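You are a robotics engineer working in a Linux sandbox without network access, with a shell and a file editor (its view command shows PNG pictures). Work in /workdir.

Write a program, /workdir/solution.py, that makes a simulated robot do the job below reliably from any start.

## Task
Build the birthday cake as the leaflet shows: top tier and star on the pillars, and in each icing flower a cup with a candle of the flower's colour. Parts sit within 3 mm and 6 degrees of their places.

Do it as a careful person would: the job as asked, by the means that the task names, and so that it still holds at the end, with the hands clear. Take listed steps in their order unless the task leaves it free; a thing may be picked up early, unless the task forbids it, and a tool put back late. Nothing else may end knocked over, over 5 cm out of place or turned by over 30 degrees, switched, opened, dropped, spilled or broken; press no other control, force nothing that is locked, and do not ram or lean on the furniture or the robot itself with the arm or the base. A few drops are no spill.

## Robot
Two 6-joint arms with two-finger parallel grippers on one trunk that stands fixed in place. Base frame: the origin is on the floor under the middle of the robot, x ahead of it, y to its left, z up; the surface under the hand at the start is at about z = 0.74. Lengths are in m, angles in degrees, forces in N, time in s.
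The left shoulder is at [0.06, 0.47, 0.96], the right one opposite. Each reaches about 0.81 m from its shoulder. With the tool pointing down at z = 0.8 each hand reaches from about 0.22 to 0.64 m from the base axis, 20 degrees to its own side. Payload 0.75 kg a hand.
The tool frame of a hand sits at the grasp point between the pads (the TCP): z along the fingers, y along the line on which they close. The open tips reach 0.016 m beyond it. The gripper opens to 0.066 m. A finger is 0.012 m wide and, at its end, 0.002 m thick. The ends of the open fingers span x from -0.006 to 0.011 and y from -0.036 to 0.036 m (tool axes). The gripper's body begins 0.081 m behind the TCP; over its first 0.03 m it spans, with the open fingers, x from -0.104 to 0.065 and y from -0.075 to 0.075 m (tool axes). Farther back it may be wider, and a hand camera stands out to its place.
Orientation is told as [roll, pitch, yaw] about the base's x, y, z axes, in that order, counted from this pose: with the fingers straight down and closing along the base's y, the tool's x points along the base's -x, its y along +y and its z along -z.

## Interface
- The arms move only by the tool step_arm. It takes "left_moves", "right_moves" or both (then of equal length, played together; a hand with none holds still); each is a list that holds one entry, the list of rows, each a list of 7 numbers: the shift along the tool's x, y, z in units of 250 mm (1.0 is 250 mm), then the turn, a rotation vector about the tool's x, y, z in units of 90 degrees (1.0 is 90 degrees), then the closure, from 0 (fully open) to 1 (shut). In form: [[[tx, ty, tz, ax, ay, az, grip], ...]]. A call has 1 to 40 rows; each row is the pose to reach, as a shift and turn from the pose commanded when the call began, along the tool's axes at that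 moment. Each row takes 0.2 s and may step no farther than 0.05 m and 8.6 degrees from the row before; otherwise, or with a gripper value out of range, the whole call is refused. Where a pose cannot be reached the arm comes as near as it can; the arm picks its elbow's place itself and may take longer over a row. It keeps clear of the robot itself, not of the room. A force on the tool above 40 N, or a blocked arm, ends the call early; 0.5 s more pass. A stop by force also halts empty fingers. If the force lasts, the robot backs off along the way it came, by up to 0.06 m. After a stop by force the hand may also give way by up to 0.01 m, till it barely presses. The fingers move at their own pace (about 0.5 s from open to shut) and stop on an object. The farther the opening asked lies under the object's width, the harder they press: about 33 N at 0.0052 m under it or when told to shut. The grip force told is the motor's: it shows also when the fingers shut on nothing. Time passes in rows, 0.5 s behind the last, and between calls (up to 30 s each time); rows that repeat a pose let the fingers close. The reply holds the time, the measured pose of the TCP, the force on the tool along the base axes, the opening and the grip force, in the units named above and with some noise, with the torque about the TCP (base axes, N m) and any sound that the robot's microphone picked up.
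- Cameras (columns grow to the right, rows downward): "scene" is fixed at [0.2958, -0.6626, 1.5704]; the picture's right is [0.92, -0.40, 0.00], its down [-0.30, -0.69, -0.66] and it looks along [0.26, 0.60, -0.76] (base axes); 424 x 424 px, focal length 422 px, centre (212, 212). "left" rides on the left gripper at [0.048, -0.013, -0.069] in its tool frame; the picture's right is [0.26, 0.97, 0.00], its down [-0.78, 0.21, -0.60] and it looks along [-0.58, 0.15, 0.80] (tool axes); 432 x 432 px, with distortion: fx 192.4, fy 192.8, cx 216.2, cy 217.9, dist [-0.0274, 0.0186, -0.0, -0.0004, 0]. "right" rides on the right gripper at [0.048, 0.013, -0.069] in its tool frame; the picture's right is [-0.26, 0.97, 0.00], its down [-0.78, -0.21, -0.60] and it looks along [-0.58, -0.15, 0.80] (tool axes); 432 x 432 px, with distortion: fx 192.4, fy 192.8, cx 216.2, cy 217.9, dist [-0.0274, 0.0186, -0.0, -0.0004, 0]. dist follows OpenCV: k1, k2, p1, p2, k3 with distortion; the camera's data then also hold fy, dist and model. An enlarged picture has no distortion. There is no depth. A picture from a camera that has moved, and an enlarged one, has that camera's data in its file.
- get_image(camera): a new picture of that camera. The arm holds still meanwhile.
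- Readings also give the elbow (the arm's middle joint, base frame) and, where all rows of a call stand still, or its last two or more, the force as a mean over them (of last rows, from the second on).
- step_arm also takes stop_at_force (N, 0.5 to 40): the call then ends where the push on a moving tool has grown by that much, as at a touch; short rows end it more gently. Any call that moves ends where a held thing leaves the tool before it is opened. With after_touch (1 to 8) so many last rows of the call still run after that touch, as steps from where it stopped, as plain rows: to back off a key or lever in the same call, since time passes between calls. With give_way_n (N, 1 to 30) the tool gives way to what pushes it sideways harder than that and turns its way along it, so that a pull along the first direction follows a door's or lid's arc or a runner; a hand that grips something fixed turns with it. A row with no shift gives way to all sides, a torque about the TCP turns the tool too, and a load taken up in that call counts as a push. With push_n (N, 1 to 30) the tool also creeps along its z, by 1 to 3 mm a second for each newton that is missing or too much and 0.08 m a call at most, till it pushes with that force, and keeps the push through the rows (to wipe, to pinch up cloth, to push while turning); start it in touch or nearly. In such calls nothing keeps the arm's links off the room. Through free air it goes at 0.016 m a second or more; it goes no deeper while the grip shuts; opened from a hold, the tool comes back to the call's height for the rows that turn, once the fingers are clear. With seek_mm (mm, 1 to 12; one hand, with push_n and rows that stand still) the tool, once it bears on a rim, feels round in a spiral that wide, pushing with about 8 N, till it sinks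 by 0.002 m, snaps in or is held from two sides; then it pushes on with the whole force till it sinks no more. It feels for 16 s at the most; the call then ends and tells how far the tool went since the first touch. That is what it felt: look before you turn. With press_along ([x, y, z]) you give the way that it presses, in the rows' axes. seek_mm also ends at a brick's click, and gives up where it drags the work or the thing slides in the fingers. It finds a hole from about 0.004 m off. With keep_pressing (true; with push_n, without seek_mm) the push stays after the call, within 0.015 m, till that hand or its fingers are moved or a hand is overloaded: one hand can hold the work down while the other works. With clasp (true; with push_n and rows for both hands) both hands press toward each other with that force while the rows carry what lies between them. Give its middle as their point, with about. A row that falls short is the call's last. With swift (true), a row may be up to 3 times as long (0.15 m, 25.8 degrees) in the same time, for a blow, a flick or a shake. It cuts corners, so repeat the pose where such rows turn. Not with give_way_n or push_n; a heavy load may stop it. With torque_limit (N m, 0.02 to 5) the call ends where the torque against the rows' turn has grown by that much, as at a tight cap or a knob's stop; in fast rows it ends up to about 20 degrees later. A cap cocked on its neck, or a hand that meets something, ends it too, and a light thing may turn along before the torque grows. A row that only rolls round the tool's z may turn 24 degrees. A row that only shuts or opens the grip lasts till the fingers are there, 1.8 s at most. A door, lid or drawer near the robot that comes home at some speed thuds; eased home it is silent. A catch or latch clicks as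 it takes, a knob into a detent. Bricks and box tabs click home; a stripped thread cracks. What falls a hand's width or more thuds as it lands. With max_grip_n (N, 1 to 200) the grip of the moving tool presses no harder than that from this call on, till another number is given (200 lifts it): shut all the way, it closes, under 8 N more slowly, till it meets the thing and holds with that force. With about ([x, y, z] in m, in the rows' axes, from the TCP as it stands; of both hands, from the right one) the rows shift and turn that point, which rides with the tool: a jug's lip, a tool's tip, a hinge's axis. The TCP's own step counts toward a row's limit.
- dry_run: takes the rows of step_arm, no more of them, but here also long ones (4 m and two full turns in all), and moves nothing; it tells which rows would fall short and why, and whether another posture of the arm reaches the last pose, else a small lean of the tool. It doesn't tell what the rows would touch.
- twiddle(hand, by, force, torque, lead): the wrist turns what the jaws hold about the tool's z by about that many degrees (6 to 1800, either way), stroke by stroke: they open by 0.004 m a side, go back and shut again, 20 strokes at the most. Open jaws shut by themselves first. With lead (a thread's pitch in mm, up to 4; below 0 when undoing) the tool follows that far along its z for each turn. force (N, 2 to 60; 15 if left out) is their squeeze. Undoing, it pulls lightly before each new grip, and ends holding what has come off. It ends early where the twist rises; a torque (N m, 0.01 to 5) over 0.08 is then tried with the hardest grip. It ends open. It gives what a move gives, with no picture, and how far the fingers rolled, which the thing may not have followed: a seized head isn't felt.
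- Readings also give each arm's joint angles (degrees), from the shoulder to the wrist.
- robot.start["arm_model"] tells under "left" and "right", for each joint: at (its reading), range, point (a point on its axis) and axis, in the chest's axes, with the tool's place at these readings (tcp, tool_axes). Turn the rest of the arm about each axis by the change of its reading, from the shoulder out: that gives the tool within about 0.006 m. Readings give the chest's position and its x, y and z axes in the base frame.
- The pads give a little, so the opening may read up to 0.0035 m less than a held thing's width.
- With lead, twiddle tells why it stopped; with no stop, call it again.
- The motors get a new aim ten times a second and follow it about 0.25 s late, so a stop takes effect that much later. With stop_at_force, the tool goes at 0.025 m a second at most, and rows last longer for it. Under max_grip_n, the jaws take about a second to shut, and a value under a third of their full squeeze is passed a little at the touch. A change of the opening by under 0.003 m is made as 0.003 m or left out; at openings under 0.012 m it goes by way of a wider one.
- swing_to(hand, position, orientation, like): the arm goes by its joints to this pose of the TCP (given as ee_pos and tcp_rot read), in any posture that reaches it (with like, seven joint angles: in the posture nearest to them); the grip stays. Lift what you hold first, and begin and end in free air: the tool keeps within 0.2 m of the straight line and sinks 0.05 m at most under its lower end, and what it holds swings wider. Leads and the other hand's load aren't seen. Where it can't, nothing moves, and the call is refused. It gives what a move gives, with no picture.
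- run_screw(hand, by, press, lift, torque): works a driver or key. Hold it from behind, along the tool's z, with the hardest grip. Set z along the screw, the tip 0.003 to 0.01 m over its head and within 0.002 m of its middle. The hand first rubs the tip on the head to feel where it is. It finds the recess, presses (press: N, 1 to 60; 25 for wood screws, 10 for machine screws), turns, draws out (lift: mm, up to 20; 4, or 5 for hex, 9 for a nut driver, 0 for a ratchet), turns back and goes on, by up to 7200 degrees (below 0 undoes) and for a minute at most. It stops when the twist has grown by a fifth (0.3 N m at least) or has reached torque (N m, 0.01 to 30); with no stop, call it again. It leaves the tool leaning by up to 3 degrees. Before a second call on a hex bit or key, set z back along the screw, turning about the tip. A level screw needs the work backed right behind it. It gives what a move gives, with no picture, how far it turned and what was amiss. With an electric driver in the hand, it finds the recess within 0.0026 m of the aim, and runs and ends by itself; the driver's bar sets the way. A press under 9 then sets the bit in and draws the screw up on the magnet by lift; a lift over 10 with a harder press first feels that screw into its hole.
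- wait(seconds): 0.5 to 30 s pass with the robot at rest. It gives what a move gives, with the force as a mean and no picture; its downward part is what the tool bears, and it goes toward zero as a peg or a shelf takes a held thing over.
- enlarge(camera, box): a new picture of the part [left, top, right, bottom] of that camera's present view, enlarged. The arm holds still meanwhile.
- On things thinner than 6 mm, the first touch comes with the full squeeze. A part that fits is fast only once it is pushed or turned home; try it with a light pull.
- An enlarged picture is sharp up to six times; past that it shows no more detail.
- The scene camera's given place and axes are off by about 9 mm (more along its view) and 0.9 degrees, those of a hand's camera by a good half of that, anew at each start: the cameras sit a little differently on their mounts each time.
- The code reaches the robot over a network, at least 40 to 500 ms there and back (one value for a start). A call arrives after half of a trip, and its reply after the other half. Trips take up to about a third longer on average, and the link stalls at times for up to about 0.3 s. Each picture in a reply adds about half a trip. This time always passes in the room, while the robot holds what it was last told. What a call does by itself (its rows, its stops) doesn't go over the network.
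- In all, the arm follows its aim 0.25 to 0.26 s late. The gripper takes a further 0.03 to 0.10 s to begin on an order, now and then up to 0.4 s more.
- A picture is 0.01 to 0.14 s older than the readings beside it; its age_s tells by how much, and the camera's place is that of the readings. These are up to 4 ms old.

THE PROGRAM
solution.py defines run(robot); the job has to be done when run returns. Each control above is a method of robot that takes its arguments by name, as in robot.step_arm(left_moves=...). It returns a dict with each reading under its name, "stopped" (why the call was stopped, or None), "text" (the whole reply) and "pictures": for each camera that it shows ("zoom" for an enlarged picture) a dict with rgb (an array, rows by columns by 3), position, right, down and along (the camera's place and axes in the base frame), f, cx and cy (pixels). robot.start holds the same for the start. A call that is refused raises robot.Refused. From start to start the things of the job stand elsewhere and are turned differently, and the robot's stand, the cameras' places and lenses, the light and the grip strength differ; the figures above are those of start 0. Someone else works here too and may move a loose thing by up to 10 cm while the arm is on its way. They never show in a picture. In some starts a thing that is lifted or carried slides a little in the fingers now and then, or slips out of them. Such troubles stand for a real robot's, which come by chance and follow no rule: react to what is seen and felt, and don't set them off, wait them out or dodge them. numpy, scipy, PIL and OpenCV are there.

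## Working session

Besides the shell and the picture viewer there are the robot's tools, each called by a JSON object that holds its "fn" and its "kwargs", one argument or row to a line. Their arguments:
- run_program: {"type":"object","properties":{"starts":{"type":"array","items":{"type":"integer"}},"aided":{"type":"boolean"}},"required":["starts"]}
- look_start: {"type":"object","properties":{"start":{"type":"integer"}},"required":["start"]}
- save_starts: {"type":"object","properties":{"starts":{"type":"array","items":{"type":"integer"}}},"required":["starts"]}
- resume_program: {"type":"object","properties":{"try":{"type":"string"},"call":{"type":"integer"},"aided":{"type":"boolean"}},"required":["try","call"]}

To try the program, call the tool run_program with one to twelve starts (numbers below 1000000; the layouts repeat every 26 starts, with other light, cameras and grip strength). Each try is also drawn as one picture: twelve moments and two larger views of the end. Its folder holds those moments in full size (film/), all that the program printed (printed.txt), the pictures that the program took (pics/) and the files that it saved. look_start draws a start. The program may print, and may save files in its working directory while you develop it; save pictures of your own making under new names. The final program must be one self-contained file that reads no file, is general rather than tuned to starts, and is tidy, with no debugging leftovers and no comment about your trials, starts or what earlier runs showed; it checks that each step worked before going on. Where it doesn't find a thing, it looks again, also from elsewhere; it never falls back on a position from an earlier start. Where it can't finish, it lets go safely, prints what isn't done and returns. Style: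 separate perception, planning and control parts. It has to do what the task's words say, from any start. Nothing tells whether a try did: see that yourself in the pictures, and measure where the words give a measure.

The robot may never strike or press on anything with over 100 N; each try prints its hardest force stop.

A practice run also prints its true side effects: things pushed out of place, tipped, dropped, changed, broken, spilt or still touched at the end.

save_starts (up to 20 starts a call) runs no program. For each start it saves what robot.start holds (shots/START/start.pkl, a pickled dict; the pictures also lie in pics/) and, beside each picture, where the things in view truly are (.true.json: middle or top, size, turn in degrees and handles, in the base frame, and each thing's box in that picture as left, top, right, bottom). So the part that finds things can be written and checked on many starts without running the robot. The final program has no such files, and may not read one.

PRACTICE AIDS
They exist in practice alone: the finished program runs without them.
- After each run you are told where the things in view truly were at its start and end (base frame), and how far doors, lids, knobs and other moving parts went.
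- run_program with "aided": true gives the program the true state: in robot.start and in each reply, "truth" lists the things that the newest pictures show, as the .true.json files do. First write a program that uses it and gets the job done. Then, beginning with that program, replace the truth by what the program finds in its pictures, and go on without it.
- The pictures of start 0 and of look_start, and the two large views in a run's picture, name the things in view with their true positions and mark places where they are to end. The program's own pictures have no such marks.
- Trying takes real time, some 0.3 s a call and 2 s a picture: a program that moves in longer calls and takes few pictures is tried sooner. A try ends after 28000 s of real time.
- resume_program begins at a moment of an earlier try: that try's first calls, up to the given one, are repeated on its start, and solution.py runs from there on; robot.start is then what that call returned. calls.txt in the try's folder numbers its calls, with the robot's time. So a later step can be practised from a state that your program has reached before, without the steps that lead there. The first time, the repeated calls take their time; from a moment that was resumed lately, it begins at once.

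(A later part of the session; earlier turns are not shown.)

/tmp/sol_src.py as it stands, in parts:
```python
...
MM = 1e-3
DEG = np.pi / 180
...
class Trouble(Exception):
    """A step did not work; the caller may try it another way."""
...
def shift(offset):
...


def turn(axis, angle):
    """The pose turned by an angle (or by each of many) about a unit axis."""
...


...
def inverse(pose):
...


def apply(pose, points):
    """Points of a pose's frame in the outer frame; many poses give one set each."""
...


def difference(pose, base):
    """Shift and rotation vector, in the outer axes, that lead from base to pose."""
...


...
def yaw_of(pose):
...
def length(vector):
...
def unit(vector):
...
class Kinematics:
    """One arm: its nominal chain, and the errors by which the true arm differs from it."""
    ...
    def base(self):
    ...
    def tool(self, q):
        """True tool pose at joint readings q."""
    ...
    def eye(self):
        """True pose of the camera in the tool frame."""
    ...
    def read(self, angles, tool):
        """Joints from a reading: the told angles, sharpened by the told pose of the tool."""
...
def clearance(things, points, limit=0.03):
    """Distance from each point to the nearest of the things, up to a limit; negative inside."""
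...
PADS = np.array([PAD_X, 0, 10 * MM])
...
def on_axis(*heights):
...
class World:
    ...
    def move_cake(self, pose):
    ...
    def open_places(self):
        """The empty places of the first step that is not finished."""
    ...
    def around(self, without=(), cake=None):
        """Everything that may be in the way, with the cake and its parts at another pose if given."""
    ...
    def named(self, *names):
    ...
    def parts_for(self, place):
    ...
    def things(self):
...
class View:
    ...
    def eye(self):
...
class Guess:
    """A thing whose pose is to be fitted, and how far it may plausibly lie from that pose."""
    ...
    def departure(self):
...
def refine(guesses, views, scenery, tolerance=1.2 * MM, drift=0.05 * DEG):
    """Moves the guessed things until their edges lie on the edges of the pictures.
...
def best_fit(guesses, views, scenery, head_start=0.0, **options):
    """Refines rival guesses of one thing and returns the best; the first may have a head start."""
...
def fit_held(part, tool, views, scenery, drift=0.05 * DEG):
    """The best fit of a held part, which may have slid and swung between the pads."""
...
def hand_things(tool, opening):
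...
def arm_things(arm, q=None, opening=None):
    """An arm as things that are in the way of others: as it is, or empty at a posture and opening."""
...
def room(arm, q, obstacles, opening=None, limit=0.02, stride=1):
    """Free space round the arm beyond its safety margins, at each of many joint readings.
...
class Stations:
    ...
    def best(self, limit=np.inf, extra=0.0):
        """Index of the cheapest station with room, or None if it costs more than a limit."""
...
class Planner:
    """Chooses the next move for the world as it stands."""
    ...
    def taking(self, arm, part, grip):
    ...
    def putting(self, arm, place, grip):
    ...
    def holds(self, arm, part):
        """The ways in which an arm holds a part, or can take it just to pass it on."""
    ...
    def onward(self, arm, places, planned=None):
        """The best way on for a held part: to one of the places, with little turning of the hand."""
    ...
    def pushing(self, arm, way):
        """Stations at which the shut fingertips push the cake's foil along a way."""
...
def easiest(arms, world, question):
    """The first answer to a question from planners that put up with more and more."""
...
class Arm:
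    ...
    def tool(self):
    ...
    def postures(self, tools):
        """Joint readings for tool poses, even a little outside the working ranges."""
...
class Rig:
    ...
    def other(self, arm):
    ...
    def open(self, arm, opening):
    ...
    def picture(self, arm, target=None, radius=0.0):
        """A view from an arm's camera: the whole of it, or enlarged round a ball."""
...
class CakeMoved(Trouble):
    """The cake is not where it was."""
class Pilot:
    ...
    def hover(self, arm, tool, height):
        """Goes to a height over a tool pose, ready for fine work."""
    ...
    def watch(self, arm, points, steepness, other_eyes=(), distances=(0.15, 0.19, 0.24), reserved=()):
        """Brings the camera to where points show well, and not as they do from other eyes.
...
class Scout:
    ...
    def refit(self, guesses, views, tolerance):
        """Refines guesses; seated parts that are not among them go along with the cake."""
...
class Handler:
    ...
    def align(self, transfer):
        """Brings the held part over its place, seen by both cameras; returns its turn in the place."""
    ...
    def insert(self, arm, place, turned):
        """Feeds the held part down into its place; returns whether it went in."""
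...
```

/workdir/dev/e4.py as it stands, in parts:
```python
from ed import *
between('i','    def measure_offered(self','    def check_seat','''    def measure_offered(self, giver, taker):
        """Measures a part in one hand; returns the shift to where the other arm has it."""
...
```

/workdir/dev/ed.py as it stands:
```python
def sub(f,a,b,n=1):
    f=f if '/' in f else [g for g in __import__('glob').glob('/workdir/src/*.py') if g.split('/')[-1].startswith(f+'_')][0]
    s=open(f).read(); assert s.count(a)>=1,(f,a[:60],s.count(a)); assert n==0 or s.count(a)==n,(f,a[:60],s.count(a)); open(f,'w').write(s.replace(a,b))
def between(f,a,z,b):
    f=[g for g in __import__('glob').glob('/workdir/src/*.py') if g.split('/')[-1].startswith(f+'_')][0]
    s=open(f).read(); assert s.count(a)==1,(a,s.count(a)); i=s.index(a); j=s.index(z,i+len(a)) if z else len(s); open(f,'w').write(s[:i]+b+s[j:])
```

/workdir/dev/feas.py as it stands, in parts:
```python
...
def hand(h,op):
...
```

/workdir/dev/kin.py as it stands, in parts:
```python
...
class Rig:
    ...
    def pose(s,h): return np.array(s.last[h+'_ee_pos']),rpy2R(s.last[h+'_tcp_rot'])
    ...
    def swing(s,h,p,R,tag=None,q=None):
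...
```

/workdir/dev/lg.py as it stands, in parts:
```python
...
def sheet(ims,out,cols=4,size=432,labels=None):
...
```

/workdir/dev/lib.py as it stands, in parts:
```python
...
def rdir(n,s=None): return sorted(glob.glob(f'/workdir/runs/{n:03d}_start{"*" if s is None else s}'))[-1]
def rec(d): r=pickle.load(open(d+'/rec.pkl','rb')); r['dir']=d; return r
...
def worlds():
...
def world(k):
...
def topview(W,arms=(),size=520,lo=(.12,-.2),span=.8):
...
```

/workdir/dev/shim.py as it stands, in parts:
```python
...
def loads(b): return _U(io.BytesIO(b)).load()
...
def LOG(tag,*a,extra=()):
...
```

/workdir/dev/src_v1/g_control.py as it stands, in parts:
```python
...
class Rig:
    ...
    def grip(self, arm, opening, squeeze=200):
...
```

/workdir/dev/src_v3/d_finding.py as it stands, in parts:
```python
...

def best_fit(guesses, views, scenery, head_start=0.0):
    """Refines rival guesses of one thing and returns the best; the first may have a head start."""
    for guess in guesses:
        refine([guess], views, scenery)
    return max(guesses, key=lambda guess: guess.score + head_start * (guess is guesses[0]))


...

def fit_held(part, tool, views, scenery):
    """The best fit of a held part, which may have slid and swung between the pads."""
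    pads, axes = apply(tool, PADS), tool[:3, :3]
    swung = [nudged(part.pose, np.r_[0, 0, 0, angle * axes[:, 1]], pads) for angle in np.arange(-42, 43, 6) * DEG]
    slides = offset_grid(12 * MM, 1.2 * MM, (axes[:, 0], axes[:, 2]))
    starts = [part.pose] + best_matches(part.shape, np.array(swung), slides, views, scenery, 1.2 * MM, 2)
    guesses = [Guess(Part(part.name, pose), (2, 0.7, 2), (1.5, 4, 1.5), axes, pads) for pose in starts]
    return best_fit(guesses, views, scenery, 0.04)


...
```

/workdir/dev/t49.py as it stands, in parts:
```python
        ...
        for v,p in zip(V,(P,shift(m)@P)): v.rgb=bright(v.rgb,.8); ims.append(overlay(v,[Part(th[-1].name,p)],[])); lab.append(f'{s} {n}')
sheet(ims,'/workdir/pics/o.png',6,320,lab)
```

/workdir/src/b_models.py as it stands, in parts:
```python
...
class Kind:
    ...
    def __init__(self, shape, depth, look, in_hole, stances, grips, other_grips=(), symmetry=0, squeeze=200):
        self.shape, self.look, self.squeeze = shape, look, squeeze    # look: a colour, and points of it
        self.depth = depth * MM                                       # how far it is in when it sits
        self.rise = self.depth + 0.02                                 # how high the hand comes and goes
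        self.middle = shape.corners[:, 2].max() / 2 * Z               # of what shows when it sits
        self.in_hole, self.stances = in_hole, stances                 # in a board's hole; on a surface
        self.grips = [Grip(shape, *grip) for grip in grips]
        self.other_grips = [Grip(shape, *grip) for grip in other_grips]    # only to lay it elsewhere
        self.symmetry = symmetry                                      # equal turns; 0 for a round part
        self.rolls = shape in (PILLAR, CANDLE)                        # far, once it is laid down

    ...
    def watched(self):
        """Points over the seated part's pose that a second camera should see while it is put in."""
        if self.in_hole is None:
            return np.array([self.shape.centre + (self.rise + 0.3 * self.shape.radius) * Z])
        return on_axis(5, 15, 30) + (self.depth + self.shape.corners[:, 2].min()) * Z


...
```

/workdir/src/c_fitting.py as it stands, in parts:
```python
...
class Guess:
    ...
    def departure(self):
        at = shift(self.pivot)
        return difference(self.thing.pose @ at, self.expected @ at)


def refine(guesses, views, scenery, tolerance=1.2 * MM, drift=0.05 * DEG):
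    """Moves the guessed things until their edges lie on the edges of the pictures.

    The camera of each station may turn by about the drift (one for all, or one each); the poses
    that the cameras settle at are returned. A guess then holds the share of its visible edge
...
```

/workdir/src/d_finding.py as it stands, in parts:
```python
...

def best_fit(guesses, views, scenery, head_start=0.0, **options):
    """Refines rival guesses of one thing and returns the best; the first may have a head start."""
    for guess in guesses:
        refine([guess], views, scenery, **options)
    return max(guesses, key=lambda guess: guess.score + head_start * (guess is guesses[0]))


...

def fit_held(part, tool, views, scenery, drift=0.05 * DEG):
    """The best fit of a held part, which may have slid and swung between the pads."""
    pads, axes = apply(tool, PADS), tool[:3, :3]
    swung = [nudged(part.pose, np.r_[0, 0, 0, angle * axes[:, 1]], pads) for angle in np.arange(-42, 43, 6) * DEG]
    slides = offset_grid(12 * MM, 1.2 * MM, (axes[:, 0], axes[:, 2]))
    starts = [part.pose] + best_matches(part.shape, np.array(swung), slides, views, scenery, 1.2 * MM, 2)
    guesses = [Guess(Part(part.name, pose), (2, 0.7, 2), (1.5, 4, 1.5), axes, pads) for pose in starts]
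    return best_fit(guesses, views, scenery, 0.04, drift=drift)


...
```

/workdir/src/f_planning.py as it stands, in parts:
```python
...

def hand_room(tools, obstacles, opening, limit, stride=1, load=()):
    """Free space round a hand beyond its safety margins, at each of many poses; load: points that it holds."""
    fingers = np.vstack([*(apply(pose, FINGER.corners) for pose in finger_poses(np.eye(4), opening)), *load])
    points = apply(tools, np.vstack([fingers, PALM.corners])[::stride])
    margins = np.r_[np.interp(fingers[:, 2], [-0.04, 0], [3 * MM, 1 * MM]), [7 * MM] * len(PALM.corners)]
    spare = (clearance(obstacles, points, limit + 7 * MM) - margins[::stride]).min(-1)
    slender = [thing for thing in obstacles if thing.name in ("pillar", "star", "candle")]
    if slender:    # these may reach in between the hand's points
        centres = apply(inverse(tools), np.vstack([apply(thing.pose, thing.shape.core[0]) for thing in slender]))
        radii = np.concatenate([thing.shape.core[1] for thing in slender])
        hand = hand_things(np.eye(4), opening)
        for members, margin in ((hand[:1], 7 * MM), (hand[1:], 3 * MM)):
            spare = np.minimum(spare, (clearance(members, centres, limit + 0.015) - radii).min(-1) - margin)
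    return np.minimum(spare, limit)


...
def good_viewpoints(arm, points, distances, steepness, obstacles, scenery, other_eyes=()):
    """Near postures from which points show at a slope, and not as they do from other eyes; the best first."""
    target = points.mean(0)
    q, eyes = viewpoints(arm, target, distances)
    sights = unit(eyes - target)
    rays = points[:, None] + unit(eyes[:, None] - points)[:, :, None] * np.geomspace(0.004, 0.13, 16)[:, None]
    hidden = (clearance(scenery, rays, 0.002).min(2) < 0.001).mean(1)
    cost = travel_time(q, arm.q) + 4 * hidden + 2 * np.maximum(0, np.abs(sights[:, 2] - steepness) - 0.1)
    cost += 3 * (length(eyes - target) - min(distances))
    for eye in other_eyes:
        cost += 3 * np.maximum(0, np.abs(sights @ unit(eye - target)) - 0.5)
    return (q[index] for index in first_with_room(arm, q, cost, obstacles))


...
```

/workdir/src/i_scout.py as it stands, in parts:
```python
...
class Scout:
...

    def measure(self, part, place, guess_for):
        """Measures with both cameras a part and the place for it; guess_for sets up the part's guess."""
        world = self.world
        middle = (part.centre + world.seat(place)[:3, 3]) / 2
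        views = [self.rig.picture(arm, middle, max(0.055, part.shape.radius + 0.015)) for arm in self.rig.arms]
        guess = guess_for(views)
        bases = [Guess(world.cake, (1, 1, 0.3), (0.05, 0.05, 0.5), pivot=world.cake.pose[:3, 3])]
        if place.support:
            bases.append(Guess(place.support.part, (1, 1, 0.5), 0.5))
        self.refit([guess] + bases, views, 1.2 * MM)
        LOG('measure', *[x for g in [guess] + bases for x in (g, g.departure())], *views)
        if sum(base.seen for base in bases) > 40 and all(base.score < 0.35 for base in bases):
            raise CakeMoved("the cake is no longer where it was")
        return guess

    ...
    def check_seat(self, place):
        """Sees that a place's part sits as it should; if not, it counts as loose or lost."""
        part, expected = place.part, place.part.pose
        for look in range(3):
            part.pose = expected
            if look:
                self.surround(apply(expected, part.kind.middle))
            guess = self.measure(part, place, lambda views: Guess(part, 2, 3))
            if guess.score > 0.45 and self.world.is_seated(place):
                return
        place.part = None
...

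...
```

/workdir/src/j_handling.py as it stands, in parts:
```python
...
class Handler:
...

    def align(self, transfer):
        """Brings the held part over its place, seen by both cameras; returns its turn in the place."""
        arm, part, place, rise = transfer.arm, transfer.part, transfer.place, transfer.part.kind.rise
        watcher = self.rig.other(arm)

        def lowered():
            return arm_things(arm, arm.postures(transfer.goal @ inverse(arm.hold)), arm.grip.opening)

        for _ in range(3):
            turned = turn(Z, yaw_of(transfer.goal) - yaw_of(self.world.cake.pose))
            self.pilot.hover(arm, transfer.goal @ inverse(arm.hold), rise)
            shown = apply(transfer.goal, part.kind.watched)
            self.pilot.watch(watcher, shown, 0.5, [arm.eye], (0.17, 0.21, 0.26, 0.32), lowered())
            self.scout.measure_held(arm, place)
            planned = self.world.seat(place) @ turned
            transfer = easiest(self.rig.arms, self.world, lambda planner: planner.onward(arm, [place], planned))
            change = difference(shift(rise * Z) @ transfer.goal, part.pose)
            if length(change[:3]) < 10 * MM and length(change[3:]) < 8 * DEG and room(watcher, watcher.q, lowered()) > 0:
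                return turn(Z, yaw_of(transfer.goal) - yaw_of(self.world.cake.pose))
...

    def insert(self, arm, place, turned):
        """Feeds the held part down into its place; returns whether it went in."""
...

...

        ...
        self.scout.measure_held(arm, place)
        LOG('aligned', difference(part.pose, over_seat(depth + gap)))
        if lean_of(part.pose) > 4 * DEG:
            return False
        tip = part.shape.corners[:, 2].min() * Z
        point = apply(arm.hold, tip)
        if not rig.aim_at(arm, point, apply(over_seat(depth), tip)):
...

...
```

```bash
cd /workdir/dev; cat > e5.py <<'EOF'
from ed import *
sub('c','''        return difference(self.thing.pose @ at, self.expected @ at)
''','''        return difference(self.thing.pose @ at, self.expected @ at)

    def doubt(self, point):
        """How far the fit leaves a point of the thing undetermined sideways."""
        lever = np.c_[np.eye(3), -np.cross(np.eye(3), self.thing.pose[:3, :3] @ (point - self.pivot))][:2]
        return np.sqrt(np.linalg.eigvalsh(lever @ np.linalg.inv(self.information + self.stiffness) @ lever.T).max())
''')
between('i','    def measure(self','    def measure_offered','''    def both_views(self, part, place):
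        """What the two cameras show of a part and the place for it."""
        middle = (part.centre + self.world.seat(place)[:3, 3]) / 2
        return [self.rig.picture(arm, middle, max(0.055, part.shape.radius + 0.015)) for arm in self.rig.arms]

    def measure(self, guess, place, views):
        """Refines a guess of a part together with what bears it in its place."""
        cake = self.world.cake
        bases = [Guess(cake, (1, 1, 0.3), (0.05, 0.05, 0.5), pivot=cake.pose[:3, 3])]
        if place.support:
            bases.append(Guess(place.support.part, (1, 1, 0.5), 0.5))
        self.refit([guess] + bases, views, 1.2 * MM)
        LOG('measure', *[x for g in [guess] + bases for x in (g, g.departure())], *views[-2:])
        if sum(base.seen for base in bases) > 40 and all(base.score < 0.35 for base in bases):
            raise CakeMoved("the cake is no longer where it was")

    def post_watcher(self, arm, place, other_eyes=()):
        """Brings the other camera to see a held part over its place, across the plane in which it can swing."""
        part, seat = arm.load, self.world.seat(place)
        shown = apply(seat, part.kind.watched)
        in_plane = shown.mean(0) + np.cross(arm.tool[:3, 1], Z)
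        lowered = letting_go(arm, shift((seat - part.pose)[2, 3] * Z) @ arm.tool)
        self.pilot.watch(self.rig.other(arm), shown, 0.5, [arm.eye, in_plane, *other_eyes],
                         (0.17, 0.21, 0.26, 0.32), lowered)

    def measure_held(self, arm, place, thorough=False):
        """Measures a held part and its place; if thorough, from a further side where two views leave doubt."""
        part, views = arm.load, []
        for _ in range(1 + thorough):
            if views:
                self.post_watcher(arm, place, [self.rig.other(arm).eye])
            views += self.both_views(part, place)
            part.pose = fit_held(part, arm.tool, views, self.world.things()).thing.pose
            guess = Guess(part, (2, 0.7, 2), (1.5, 4, 1.5), arm.tool[:3, :3], apply(arm.tool, PADS))
            self.measure(guess, place, views)
            LOG('slid', difference(part.pose, arm.tool @ arm.hold), 'doubt', float(guess.doubt(part.kind.tip) / MM))
            if guess.score > 0.5 and guess.doubt(part.kind.tip) < 0.33 * MM:
                break
        if guess.score < 0.4:
            raise Trouble(f"the {part.name} does not show well in the fingers")
        arm.hold = inverse(arm.tool) @ part.pose

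''')
sub('i','''            guess = self.measure(part, place, lambda views: Guess(part, 2, 3))
''','''            guess = Guess(part, 2, 3)
            self.measure(guess, place, self.both_views(part, place))
''')
sub('d','''def fit_held(part, tool, views, scenery, drift=0.05 * DEG):''','''def fit_held(part, tool, views, scenery):''')
sub('d','''    return best_fit(guesses, views, scenery, 0.04, drift=drift)''','''    return best_fit(guesses, views, scenery, 0.04)''')
sub('d','''def best_fit(guesses, views, scenery, head_start=0.0, **options):''','''def best_fit(guesses, views, scenery, head_start=0.0):''')
sub('d','''        refine([guess], views, scenery, **options)''','''        refine([guess], views, scenery)''')
sub('f','''def hand_room(''','''def letting_go(arm, tool):
    """An arm as things, where it opens at a tool pose to let go of what it holds."""
    return arm_things(arm, arm.postures(tool), arm.grip.opening)


def hand_room(''')
between('j','    def align(self','    def insert(','''    def align(self, transfer):
        """Brings the held part over its place, seen by both cameras; returns its turn in the place."""
        arm, part, place, rise = transfer.arm, transfer.part, transfer.place, transfer.part.kind.rise
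        watcher, cake = self.rig.other(arm), self.world.cake
        for _ in range(3):
            turned = turn(Z, yaw_of(transfer.goal) - yaw_of(cake.pose))
            self.pilot.hover(arm, transfer.goal @ inverse(arm.hold), rise)
            self.scout.post_watcher(arm, place)
            self.scout.measure_held(arm, place)
            planned = self.world.seat(place) @ turned
            transfer = easiest(self.rig.arms, self.world, lambda planner: planner.onward(arm, [place], planned))
            change = difference(shift(rise * Z) @ transfer.goal, part.pose)
            clear = room(watcher, watcher.q, letting_go(arm, transfer.goal @ inverse(arm.hold))) > 0
            if clear and length(change[:3]) < 10 * MM and length(change[3:]) < 8 * DEG:
                return turn(Z, yaw_of(transfer.goal) - yaw_of(cake.pose))
        raise Trouble(f"the {part.name} could not be brought over its place")

''')
sub('j','''        self.scout.measure_held(arm, place)
        LOG('aligned\'''','''        self.scout.measure_held(arm, place, thorough=True)
        LOG('aligned\'''')
sub('j','''        tip = part.shape.corners[:, 2].min() * Z
        point = apply(arm.hold, tip)''','''        tip, point = part.kind.tip, apply(arm.hold, part.kind.tip)''')
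sub('b','''(self.depth + self.shape.corners[:, 2].min()) * Z''','''self.depth * Z + self.tip''')
sub('b','''        self.in_hole, self.stances = in_hole''','''        self.tip = shape.corners[:, 2].min() * Z                      # what goes in first
        self.in_hole, self.stances = in_hole''')
sub('f','''        cost += 3 * np.maximum(0, np.abs(sights @ unit(eye - target)) - 0.5)''','''        cost += 4 * np.maximum(0, np.abs(sights @ unit(eye - target)) - 0.5)''')
EOF
python3 e5.py; ls ../runs/030_start41; (OMP_NUM_THREADS=1 timeout 560 python3 sim.py 0 1 2 4 5 7 2>&1 | cut -c1-420)
```

```text
calls.txt
film
film.png
full.txt
pics
printed.txt
rec.pkl
solution.py
0 (0.54,-0.06):  pil: r0.3 r0.3 r0.3 r0.3 cup: l0.2 l0.4 Hl(0.8>0.1) Hl(0.6>0.2) <r130,6> <r140,6> B1(1.1) l0.5 <l-130,6> <r140,1> T3(3.1) r1.4 pla: r0.2 tie: r0.3 sta: r0.2 can: l0.2 l0.2 can: l0.2 l2.1e can: l0.2 l1.0e <r-20,9> <r-20,5> | 27 moves 15s
1 (0.51,0.03):  pil: r0.3 r0.3 r0.3 r0.3 cup: l0.4 l1.1 l1.2 Hl(2.2>0.1) Hl(1.1>0.5) <l-140,6> <l-150,5> <r120,2> l2.5 pla: r0.2 tie: r0.3 sta: r0.2 can: l0.2 l0.2 can: l0.2 Hl(0.6>0.1) can: l0.2 l0.2 <l20,9> <r50,2> | 24 moves 19s
4 (0.58,-0.21):  pil: r0.3 r0.3 r0.3 r0.3 cup: r0.3 r0.7 Hl(0.6>0.1) Hl(1.1>0.5) <r120,6> <r140,6> <r130,6> Hl(1.3>0.6) <r140,1> <r160,1> l1.1 pla: r0.2 tie: r0.3 sta: r0.8e can: l0.2 Hl(0.6>0.1) can: l0.2 Hl(0.6>0.1) can: l0.2 l0.2 <r-50,9> <r-50,9> | 26 moves 15s
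2 (0.39,-0.10):  pil: r0.3 r0.3 r0.3 r0.3 cup: l1.4 l2.0 Hl(0.7>0.1) Hl(0.8>0.1) Hl(0.8>0.1) Hl(1.5>0.2) pla: r0.1 tie: r0.3 sta: r0.2 can: l0.2 Hl(0.6>0.1) can: l0.2 l0.7e can: l0.2 l0.3 | 19 moves 21s
7 (0.57,-0.05):  pil: r0.3 r0.3 r0.3 r0.3 cup: l0.3 l0.7 Hl(0.6>0.2) Hl(0.8>0.2) <r120,6> <r130,3> l1.6 FAIL rocess_time(); m=easiest(arms,W,lambda p:p.next_move(P)); dt=time.process_time()-t1
                              ~~~~~~~^^^^^^^^^^^^^^^^^^^^^^^^^^^^^^^^
  File "/tmp/sol_src.py", line 1809, in easiest
    raise Trouble("no move was found that has room")
sol.Trouble: no move was found that has room
 | 12 moves 9s
5 (0.39,0.02):  pil: r0.3 r0.3 l0.4 r0.3 cup: l0.7 l1.5 Hl(0.8>0.1) Hl(0.6>0.1) B0(0.4) l0.8 <l-60,5> Hl(1.7>1.0) pla: r0.2 tie: r0.3 sta: r0.2 can: l0.2 l0.2 can: l0.2 Hl(0.6>0.1) can: l0.2 l0.2 <r120,5> | 22 moves 26s
```

```bash
cd /workdir/dev; cat > t51.py <<'EOF'
from lib import *
job=loads(open(f'/tmp/fail{sys.argv[1]}.pkl','rb').read()); W=job.world; arms=job.rig.arms
cv2.imwrite('/workdir/pics/o.png',topview(W,size=700,lo=(.12,-.5),span=1.)[...,::-1])
P=W.open_places(); parts=W.parts_for(P[0]); print(W.cake.pose[:3,3],[W.seat(p)[:3,3] for p in P],[(p.centre,p.pose[:3,2]) for p in parts])
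pl=Planner(arms,W,7,3.5*MM)
for a in arms:
    for g in parts[0].kind.grips+parts[0].kind.other_grips:
        t=pl.taking(a,parts[0],g); i=t.best(7); print(a.hand,'take',i and round(t.cost[i],1),end='; ')
    for g in parts[0].kind.grips:
        t=pl.putting(a,P[0],g); i=t.best(7); print('put',i and (round(t.cost[i],1),np.flatnonzero((t.cost<7).any(1))),end='; ')
    print()
EOF
python3 t51.py 7
```

```text
[0.524 0.022 0.822] [array([ 0.584, -0.005,  0.822])] [(array([0.714, 0.181, 0.747]), array([0.282, 0.957, 0.07 ]))]
left take None; left take None; left take None; left take None; left take None; put None; 
right take None; right take None; right take None; right take None; right take None; put (np.float64(1.1), array([ 17,  18,  21,  22,  23,  24,  25,  26,  27,  28,  29,  30,  42,  43,  44,  45,  46,  47,  48,  49,  50,  51,  54,  55,  89,  93,  94,  95,  96,  97,  98,  99, 100, 101, 102, 114, 115, 116,
       117, 118, 119, 120, 121, 122, 123, 126, 127])); 
```

View /workdir/pics/o.png

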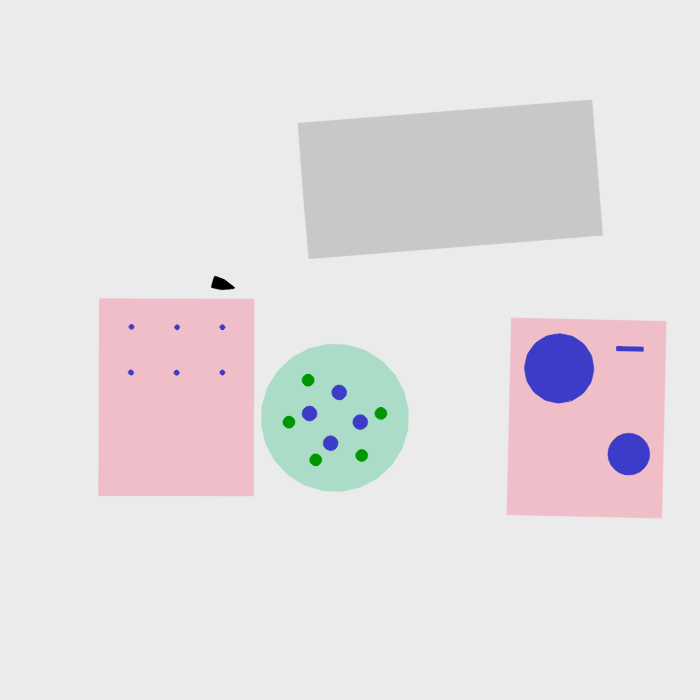

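```bash
cd /workdir/dev; cat > t52.py <<'EOF'
from lib import *
job=loads(open(f'/tmp/fail{sys.argv[1]}.pkl','rb').read()); W=job.world; arms=job.rig.arms
P=W.open_places(); part=W.parts_for(P[0])[0]; a=arms[0]
pl=Planner(arms,W,70,3.5*MM)
for k,g in enumerate(part.kind.grips+part.kind.other_grips):
    t=pl.taking(a,part,g); ok=np.isfinite(t.cost); q=t.q[ok][:,0]; c=t.cost[ok]
    if not len(q): continue
    r=np.concatenate([room(a,q[i:i+100],W.around([part]),g.opening) for i in range(0,len(q),100)])
    for i in np.argsort(-r)[:3]:
        T=a.kinematics.tool(q[i]); print(k,len(q),round(r[i]/MM,1),round(c[i],1),np.round(q[i]/DEG),'tilt',round(np.degrees(np.arccos(-T[2,2]))),[(th.name,round(1000*x[0],1)) for th in W.around([part]) if (x:=room(a,q[i],[th],g.opening))[0]<.002])
EOF
python3 t52.py 7; (OMP_NUM_THREADS=1 timeout 500 python3 sim.py 3 6 8 9 10 11 12 13 14 15 16 17 18 19 23 2>&1 | cut -c1-330)
```

```text
0 97 -10.3 0.2 [-22.  66.  47.  -7.  29.  94.] tilt 40 [('table', np.float64(-2.4)), ('board', np.float64(-10.3)), ('candle', np.float64(-3.2)), ('candle', np.float64(-9.5)), ('candle', np.float64(1.6))]
0 97 -10.4 0.2 [-24.  66.  46.   6.  30.  81.] tilt 40 [('table', np.float64(-3.4)), ('board', np.float64(-10.4)), ('candle', np.float64(-9.9)), ('candle', np.float64(-9.5)), ('candle', np.float64(-5.5))]
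0 97 -10.4 0.2 [-23.  66.  46.   5.  30. -97.] tilt 40 [('table', np.float64(-3.4)), ('board', np.float64(-10.4)), ('candle', np.float64(-10.3)), ('candle', np.float64(-2.8)), ('candle', np.float64(1.7)), ('candle', np.float64(0.9))]
1 44 -16.2 0.6 [ -25.   66.   46.    7.   30. -100.] tilt 40 [('table', np.float64(0.5)), ('board', np.float64(-8.8)), ('candle', np.float64(-16.2)), ('candle', np.float64(1.6)), ('candle', np.float64(1.3))]
1 44 -17.6 1.6 [ -27.   64.   57.   46.   16. -139.] tilt 50 [('table', np.float64(-3.3)), ('board', np.float64(-15.7)), ('candle', np.float64(-17.6)), ('candle', np.float64(-14.3)), ('candle', np.float64(-4.7))]
1 44 -17.6 1.6 [ -27.   64.   57.   45.   16. -138.] tilt 50 [('table', np.float64(-4.3)), ('board', np.float64(-16.6)), ('candle', np.float64(-17.6)), ('candle', np.float64(-14.3)), ('candle', np.float64(-4.7))]
2 28 -7.7 0.7 [-26.  66.  44.  17.  33. -19.] tilt 40 [('board', np.float64(-1.1)), ('candle', np.float64(-7.7)), ('candle', np.float64(0.2))]
2 28 -9.0 0.6 [-26.  66.  46.  17.  32. -20.] tilt 40 [('board', np.float64(-3.1)), ('candle', np.float64(-9.0)), ('candle', np.float64(-2.5))]
2 28 -10.2 0.6 [-26.  65.  47.  18.  32. -20.] tilt 40 [('board', np.float64(-4.7)), ('candle', np.float64(-10.2)), ('candle', np.float64(-5.3))]
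3 50 -6.0 1.2 [-26.  67.  42.  16.  35. -18.] tilt 40 [('board', np.float64(0.7)), ('candle', np.float64(-6.0))]
3 50 -7.3 1.2 [-26.  66.  44.  17.  33. -19.] tilt 40 [('board', np.float64(-0.6)), ('candle', np.float64(-7.3)), ('candle', np.float64(1.2))]
3 50 -8.3 1.4 [-26.  69.  38.  13.  42. -15.] tilt 35 [('board', np.float64(-5.3)), ('candle', np.float64(-8.3)), ('candle', np.float64(0.1))]
4 51 -5.5 2.3 [-26.  67.  41.  16.  35. -18.] tilt 40 [('candle', np.float64(-5.5))]
4 51 -6.9 2.2 [-26.  66.  45.  17.  33. -19.] tilt 40 [('board', np.float64(0.8)), ('candle', np.float64(-6.9)), ('candle', np.float64(2.0))]
4 51 -7.0 2.4 [-26.  68.  38.  13.  42. -15.] tilt 35 [('board', np.float64(-2.6)), ('candle', np.float64(-7.0))]
6 (0.41,-0.11):  pil: r0.3 r0.3 r0.3 r0.3 cup: l0.6 l1.6 Hl(0.6>0.1) Hl(0.7>0.1) Hl(0.8>0.1) <r90,6> <r90,3> B3(2.8) l0.6 pla: r0.1 tie: r0.3 sta: r0.2 can: l0.2 l0.2 can: l0.2 l1.4e can: l0.2 l2.2e <r-50,7> <l-130,6> | 24 moves 19s
3 (0.43,-0.01):  pil: r0.3 r0.3 r0.3 r0.3 cup: l0.2 l0.6 Hl(0.6>0.1) Hl(0.6>0.1) Hl(1.7>0.9) <l-150,3> Hl(1.4>0.9) pla: r0.2 tie: r0.3 sta: r0.2 can: l0.2 Hl(0.6>0.1) can: l0.2 l0.3 can: l0.2 l0.2 <r30,3> | 21 moves 21s
9 (0.59,-0.04):  pil: r0.4 r0.3 r0.3 r0.3 cup: l0.3 l1.2 Hl(0.6>0.1) <r120,6> Hl(1.7>0.7) <r130,1> T2(0.8) l0.9 FAIL rocess_time(); m=easiest(arms,W,lambda p:p.next_move(P)); dt=time.process_time()-t1
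                              ~~~~~~~^^^^^^^^^^^^^^^^^^^^^^^^^^^^^^^^
  File "/tmp/sol_src.py", line 1809, in easiest
    raise Trouble("no move was found that has room")
sol.Trouble: no move was found that has room
 | 13 moves 12s
8 (0.52,-0.07):  pil: r0.3 r0.3 r0.3 r0.3 cup: l0.7 l0.2 l1.4 Hl(0.6>0.1) Hl(0.7>0.2) <r130,6> <r150,6> <l-140,3> Hl(1.9>0.6) pla: r0.2 tie: r0.3 sta: r0.6 can: l0.2 l0.3 can: l0.2 l0.2 can: l0.2 Hl(0.6>0.1) <r-30,9> <r-20,4> | 24 moves 15s
10 (0.38,-0.06):  pil: r0.3 r0.3 r0.3 r0.3 cup: l0.6 l1.3 Hl(0.7>0.1) Hl(1.0>0.1) Hl(0.7>0.1) Hl(1.6>0.3) pla: r0.2 tie: r0.3 sta: r0.2 can: l0.2 l0.3 can: l0.2 l0.2 can: l0.2 r0.8e | 19 moves 17s
11 (0.43,-0.11):  pil: r0.3 r0.3 r0.3 r0.4 cup: l1.1 l1.5 l2.1 Hl(0.8>0.1) Hl(0.7>0.1) Hl(0.9>0.1) pla: r0.1 tie: r0.3 sta: r0.2 can: l0.2 Hl(0.6>0.1) can: l0.2 l0.5 can: l0.2 Hl(0.6>0.1) | 19 moves 19s
12 (0.56,-0.00):  pil: r0.3 r0.3 r0.3 r0.3 cup: Hl(1.0>0.1) Hl(1.6>0.2) Hl(1.0>0.5) Hr(1.4>0.2) <l-120,6> <r130,6> B0(0.6) l0.6 <l-140,6> <r140,5> Hl(1.9>0.9) pla: r0.2 tie: r0.3 sta: r0.2 can: l0.2 Hl(0.5>0.1) can: l0.2 l0.4 can: l0.2 l0.2 <r0,9> <r10,6> | 26 moves 19s
13 (0.48,-0.04):  pil: r0.3 r0.3 r0.3 r0.3 cup: l0.2 Hl(0.6>0.1) Hl(0.6>0.1) Hl(1.4>0.2) Hr(0.7>0.2) <r150,6> <l-150,2> l3.3 pla: r0.2 tie: r0.3 sta: r0.2 can: l0.2 Hl(0.5>0.1) can: l0.2 l0.2 can: l0.2 l0.2 <r-20,7> | 22 moves 19s
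14 (0.41,-0.14):  pil: r0.3 r0.3 r0.3 r0.3 cup: l0.7 l1.1 Hl(0.6>0.1) Hl(0.8>0.1) Hl(0.8>0.1) Hl(0.6>0.1) pla: r0.2 tie: r0.3 sta: r0.2 can: l0.2 l0.3 can: l0.2 Hl(0.5>0.1) can: l0.2 r0.5 | 19 moves 17s
multiprocessing.pool.RemoteTraceback: 
"""
Traceback (most recent call last):
  File "/workdir/dev/sim.py", line 4, in sim
    job=world(k); W=job.world; arms=job.rig.arms; out=f'{k} ({W.cake.pose[0,3]:.2f},{W.cake.pose[1,3]:.2f}): '; t=time.process_time(); n=0
  File "/workdir/dev/lib.py", line 53, in world
    job=loads(open(f'/workdir/dev/worlds/{k}.pkl','rb').read()); W=job.world; N=World(); W.steps,W.places=N.steps,N.places; W.cake_home=W.cake.pose[:3,3].copy(); W.unseen=[]; W.failures=[]; W.fixtures=N.fixtures+[f for f in W.fixtures if f.name not in('stand','shoulders')]; W.lost=[]
              ~~~~^^^^^^^^^^^^^^^^^^^^^^^^^^^^^^^^^^^^^
FileNotFoundError: [Errno 2] No such file or directory: '/workdir/dev/worlds/15.pkl'
"""

The above exception was the direct cause of the following exception:

Traceback (most recent call last):
  File "/workdir/dev/sim.py", line 26, in <module>
    with multiprocessing.Pool(2) as p: p.map(sim,[int(a) for a in sys.argv[1:]] or worlds(),1)
                                       ~~~~~^^^^^^^^^^^^^^^^^^^^^^^^^^^^^^^^^^^^^^^^^^^^^^^^^^
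FileNotFoundError: [Errno 2] No such file or directory: '/workdir/dev/worlds/15.pkl'
```

```bash
cd /workdir/dev; python3 -c "
from lib import *
print(worlds())"; python3 t51.py 9 | cut -c1-200; python3 t52.py 9 | sed 's/np.float64//g'; cat >> t52.py <<'EOF'
g=part.kind.other_grips[-1]; t=pl.taking(a,part,g); q=t.q[np.isfinite(t.cost)][:,0]; r=room(a,q,W.around([part]),g.opening); q=q[r.argmax()]; T=a.kinematics.tool(q)
for c in W.named('candle'):
    pts=apply(c.pose,on_axis(40,50,56,60,65)); d=[clearance([h],pts,.1) for h in hand_things(T,g.opening)]
    if np.min(d)<.012: print(np.round(np.array(d)/MM), np.round(apply(inverse(T),pts[3])/MM))
print(Kinematics.HIGH/DEG,[ (j['range']) for j in rec(rdir(30,41))['start']['arm_model']['left']['joints']] if 'joints' in rec(rdir(30,41))['start']['arm_model']['left'] else rec(rdir(30,41))['start']['arm_model']['left'])
EOF
python3 t52.py 7 | tail -4 | cut -c1-600
```

```text
[0, 1, 2, 3, 4, 5, 6, 7, 8, 9, 10, 11, 12, 13, 14, 15, 16, 17, 18, 19]
[0.558 0.02  0.822] [array([0.624, 0.018, 0.822])] [(array([0.417, 0.289, 0.751]), array([ 0.001, -0.011, -1.   ]))]
left take 1.0; left take 0.5; left take None; left take None; left take None; put None; 
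right take None; right take None; right take None; right take None; right take None; put None; 
0 1818 0.3 0.1 [ -23.   30.  110.   -7.   44. -120.] tilt 1 [('table', (0.3))]
0 1818 0.3 0.1 [-24.  31. 109.  -7.  44.  59.] tilt 1 [('table', (0.3))]
0 1818 0.3 0.1 [ -23.   30.  110.   -7.   43. -130.] tilt 1 [('table', (0.3))]
1 1844 17.3 0.5 [ -23.   28.  110.   -7.   46. -120.] tilt 1 []
1 1844 17.3 0.5 [ -23.   28.  110.   -7.   46. -130.] tilt 1 []
1 1844 17.3 0.5 [-24.  28. 109.  -7.  46.  59.] tilt 1 []
2 126 -77.0 0.6 [-53.  69.  84.  62. 105. -66.] tilt 90 [('table', (-77.0))]
2 126 -77.1 0.6 [-54.  68.  84.  62. 104. -67.] tilt 90 [('table', (-77.1))]
2 126 -77.1 0.6 [-54.  67.  88.  65. 102. -69.] tilt 90 [('table', (-77.1))]
3 230 -77.0 1.1 [-53.  69.  83.  62. 105. -66.] tilt 90 [('table', (-77.0))]
3 230 -77.0 1.1 [-54.  69.  83.  62. 105. -66.] tilt 90 [('table', (-77.0))]
3 230 -77.0 1.1 [-54.  68.  84.  61. 105. -67.] tilt 90 [('table', (-77.0))]
4 230 -77.0 2.1 [-53.  69.  82.  62. 105. -65.] tilt 90 [('table', (-77.0))]
4 230 -77.0 2.1 [-54.  69.  83.  62. 105. -66.] tilt 90 [('table', (-77.0))]
4 230 -77.0 2.1 [-54.  68.  84.  61. 105. -67.] tilt 90 [('table', (-77.0))]
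[[19. 12.  7.  4.  4.]
 [41. 37. 35. 34. 32.]
 [ 6.  1. -0. -1. -2.]] [ 22. -19. -62.]
[170.  69. 170. 150. 122. 170.] {'at': [41.01, 9.33, 0.0, 80.29, -0.04, 91.1, 40.96], 'range': [[-175.0, 175.0], [-104.0, 70.0], [0.0, 0.0], [2.0, 178.0], [-175.0, 175.0], [-105.0, 126.0], [-175.0, 175.0]], 'point': [[0.06, 0.47, -0.048], [0.06, 0.47, 0.0], [0.06, 0.47, 0.0], [0.1411, 0.3995, 0.2864], [0.292, 0.2683, 0.2877], [0.3674, 0.2026, 0.2883], [0.3665, 0.2036, 0.1836]], 'axis': [[0.0, 0.0, -1.0], [0.6562, 0.7546, 0.0], [0.0, 0.0, 0.0], [0.6562, 0.7546, 0.0], [-0.7545, 0.6562, -0.0065], [0.6562, 0.7546, 0.0006], [0.0091, -0.0088, 0.9999]], 'slides': [False, False, False, False, False, F
```

```bash
cd /workdir/dev; python3 t51.py 9 >/dev/null; cat > t53.py <<'EOF'
from lib import *
ims=[topview(world(k).world,size=380,lo=(.12,-.55),span=1.1) for k in worlds()]
sheet(ims,'/workdir/pics/o2.png',5,380,[str(k) for k in worlds()])
EOF
python3 t53.py;  (OMP_NUM_THREADS=1 timeout 500 python3 sim.py 15 16 17 18 19 2>&1 | cut -c1-330)
```

```text
15 (0.46,-0.07):  pil: r0.3 r0.3 r0.3 r0.3 cup: l0.2 l0.2 r1.4 Hl(0.9>0.2) Hl(1.1>0.5) <r140,6> B0(0.4) l0.5 pla: r0.2 tie: r0.3 sta: r0.2 can: l0.2 l0.9e can: l0.2 l0.2 can: l0.2 Hl(0.6>0.1) <r-40,6> | 22 moves 19s
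16 (0.44,-0.10):  pil: r0.3 r0.3 r0.3 r0.3 cup: l0.2 l1.7 Hl(0.7>0.1) Hl(0.6>0.1) Hl(1.0>0.1) <r110,6> <r110,2> l2.7 pla: r0.1 tie: r0.3 sta: r0.9e can: l0.2 Hl(0.6>0.1) can: l0.2 l0.2 can: l0.2 l0.7e <l-60,8> | 22 moves 20s
17 (0.53,-0.10):  pil: r0.3 r0.3 r0.3 r0.3 cup: l0.3 l0.5 r0.6 Hl(0.6>0.1) <r140,3> <r140,1> B2(0.8) l0.8 Hl(2.6>2.0) pla: r0.2 tie: r0.3 sta: r0.2 can: l0.2 Hl(0.8>0.5) can: l0.2 l0.9e can: l0.2 Hl(0.6>0.1) <l-40,4> | 23 moves 15s
18 (0.45,-0.03):  pil: l0.5 r0.3 r0.3 r0.3 cup: l0.6 l0.8 Hl(0.8>0.1) Hl(0.8>0.1) Hl(1.0>0.4) <r150,4> <l-130,1> Hl(2.4>1.1) pla: r0.2 tie: r0.3 sta: r0.2 can: l0.2 l0.2 can: l0.2 Hl(0.6>0.1) can: l0.2 l0.2 <r-20,4> | 22 moves 19s
19 (0.37,-0.11):  pil: r0.3 r0.3 r0.4 r0.4 cup: l1.3 l0.8 Hl(2.0>0.2) Hl(1.2>0.2) Hl(0.6>0.1) Hl(1.6>0.2) pla: r0.2 tie: r0.3 sta: r0.2 can: l0.2 r0.9e can: l0.2 l0.2 can: l0.2 Hl(0.5>0.1) | 19 moves 19s
```

View /workdir/pics/o2.png

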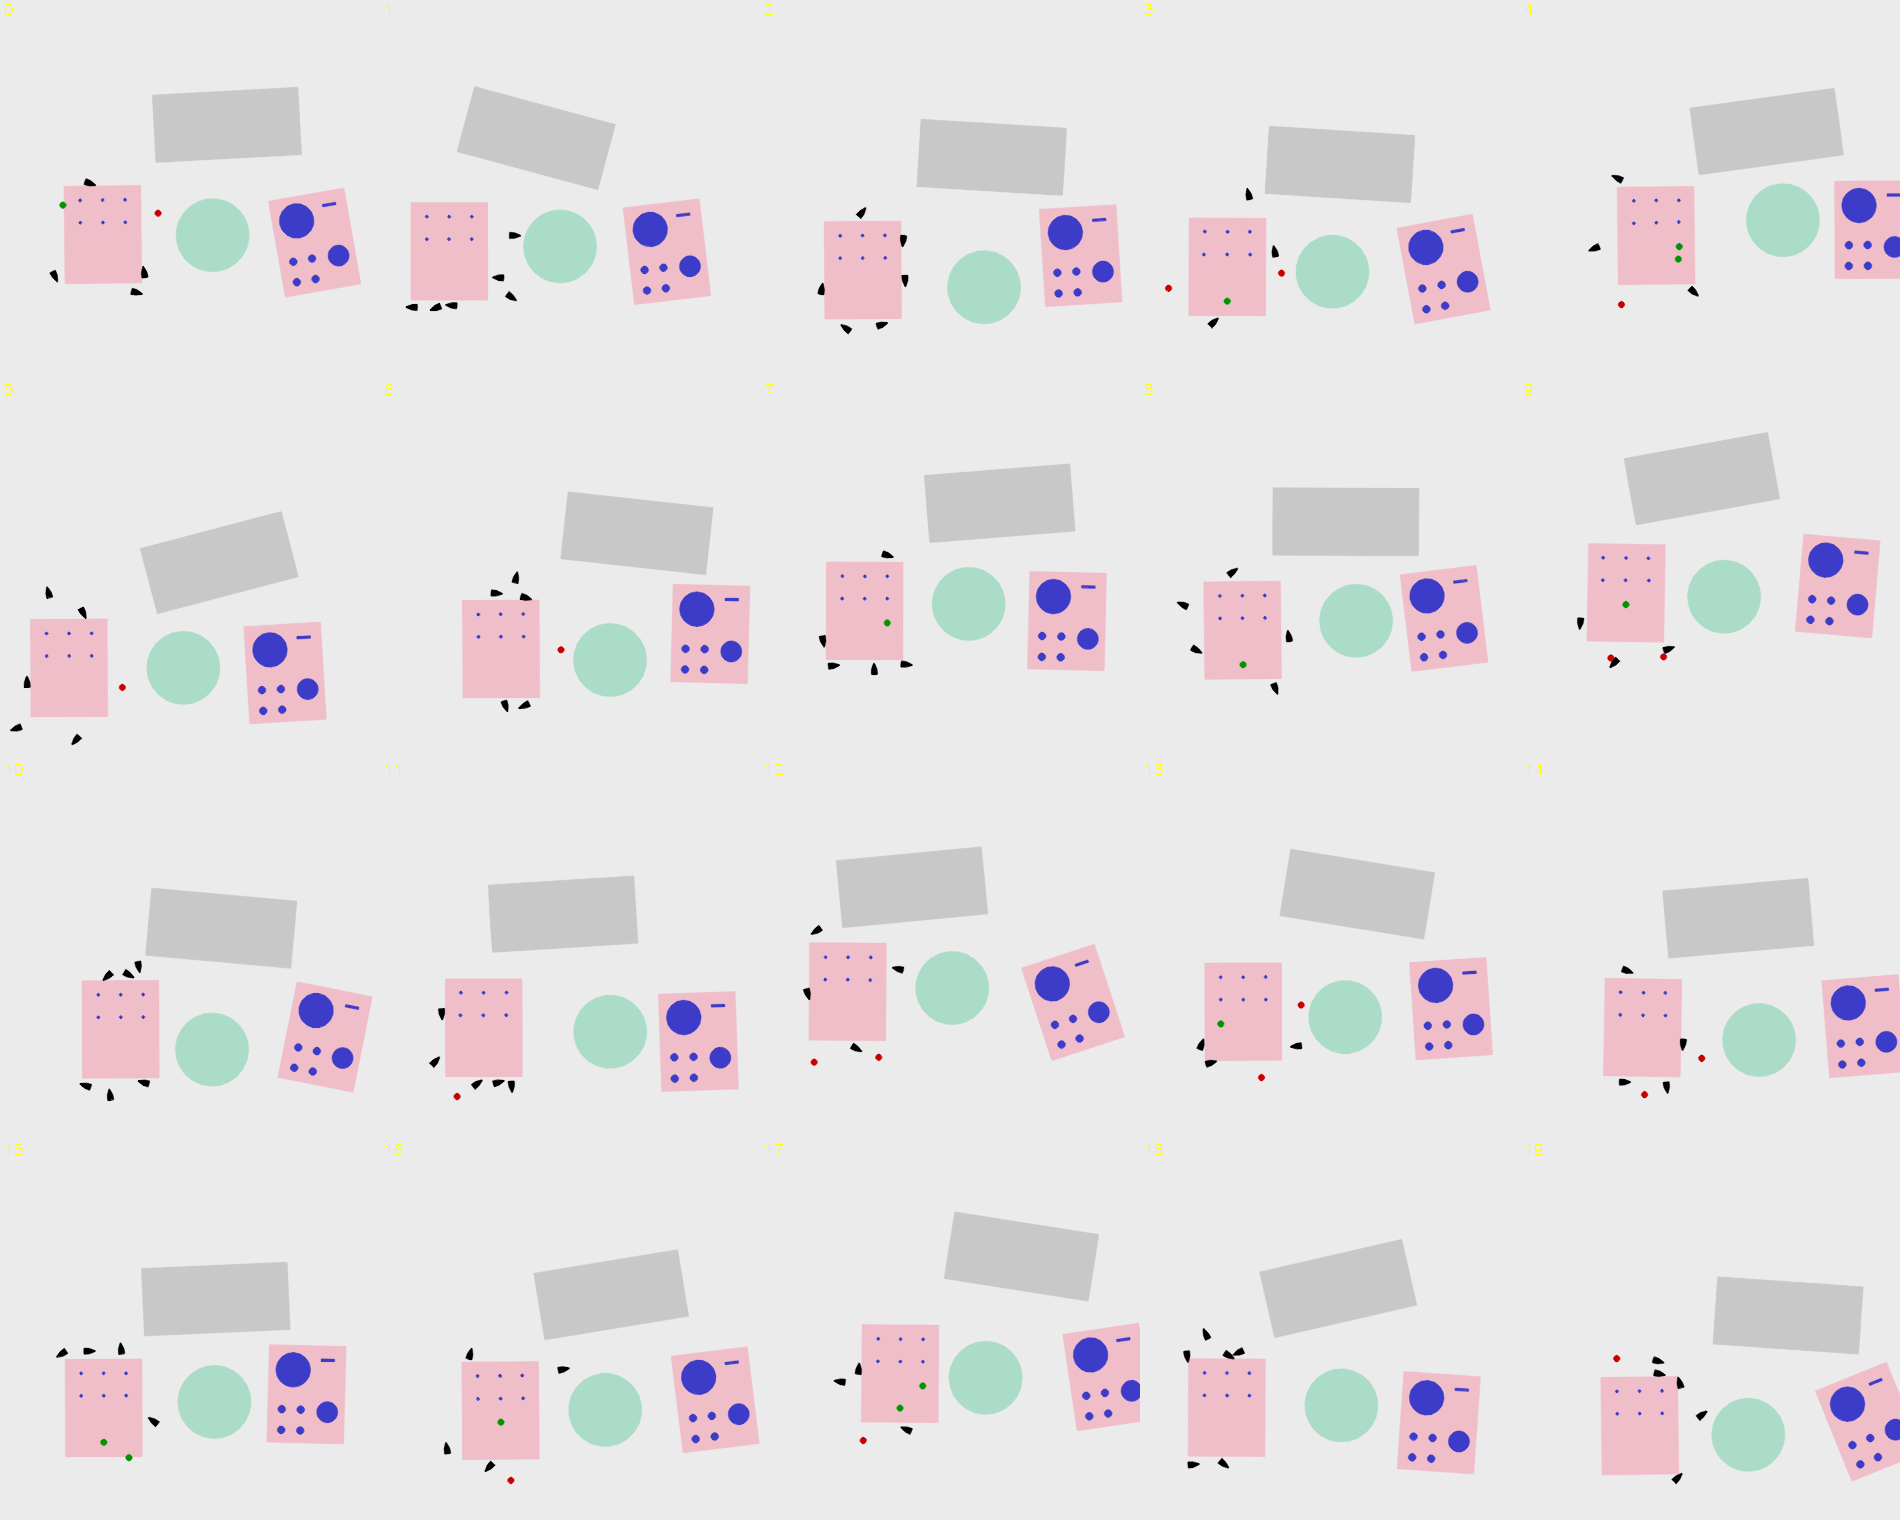

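```bash
cd /workdir/dev; cat > t54.py <<'EOF'
from lib import *
job=loads(open('/tmp/fail9.pkl','rb').read()); W=job.world; arms=job.rig.arms; c0=W.cake.pose.copy(); t=time.time(); n=0
for x,y in ((.59,-.04),(.58,-.023),(.57,-.005),(.558,.02),(.57,-.075),(.55,-.04)):
    c=c0.copy(); c[:2,3]=x,y; W.move_cake(c); out=[]
    for a in arms:
        for h in (range(-160,-30,10) if a.hand=='left' else range(60,170,10)):
            st=Planner(arms,W,3.5).pushing(a,.03*np.array([np.cos(h*DEG),np.sin(h*DEG),0])); i=st.best(3.5); n+=1
            if i: out.append(f'{a.hand[0]}{h}:{st.cost[i]:.1f}')
    P=W.open_places()[0]; pl=Planner(arms,W,7,3.5*MM)
    print(x,y,*out,'| put',[(i:=(s:=pl.putting(a,P,P.kind.grips[0])).best(7)) and round(float(s.cost[i]),1) for a in arms])
print((time.time()-t)/n)
EOF
python3 t54.py
```

```text
0.59 -0.04 l-100:0.2 l-90:0.1 l-80:0.1 l-70:0.1 l-60:0.0 l-50:0.0 l-40:0.0 r60:0.1 r70:0.0 r80:0.0 r90:0.1 r100:0.1 r110:0.2 r120:0.6 | put [None, None]
0.58 -0.023 l-110:0.4 l-100:0.2 l-90:0.1 l-80:0.1 l-70:0.0 l-60:0.0 l-50:0.0 l-40:0.1 r60:0.1 r70:0.0 r80:0.0 r90:0.1 r100:0.1 r110:0.2 r120:0.3 | put [None, None]
0.57 -0.005 l-110:1.0 l-100:0.8 l-90:0.3 l-80:0.1 l-70:0.0 l-60:0.0 l-50:0.1 l-40:0.1 r60:0.1 r70:0.0 r80:0.0 r90:0.1 r100:0.1 r110:0.2 r120:0.3 r130:0.7 | put [None, None]
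0.558 0.02 l-60:0.8 l-50:0.2 l-40:0.1 r60:0.1 r70:0.0 r80:0.0 r90:0.1 r100:0.1 r110:0.2 r120:0.3 r130:0.7 | put [None, None]
0.57 -0.075 l-100:0.3 l-90:0.1 l-80:0.1 l-70:0.1 l-60:0.1 l-50:0.1 l-40:0.1 r60:0.1 r70:0.0 r80:0.0 r90:0.0 r100:0.1 r110:0.1 r120:0.2 | put [None, None]
0.55 -0.04 l-120:0.6 l-110:0.2 l-100:0.1 l-90:0.1 l-80:0.0 l-70:0.0 l-60:0.0 l-50:0.1 l-40:0.1 r60:0.1 r70:0.0 r80:0.0 r90:0.0 r100:0.1 r110:0.1 r120:0.2 r130:0.8 | put [None, None]
0.056872899333635964
```

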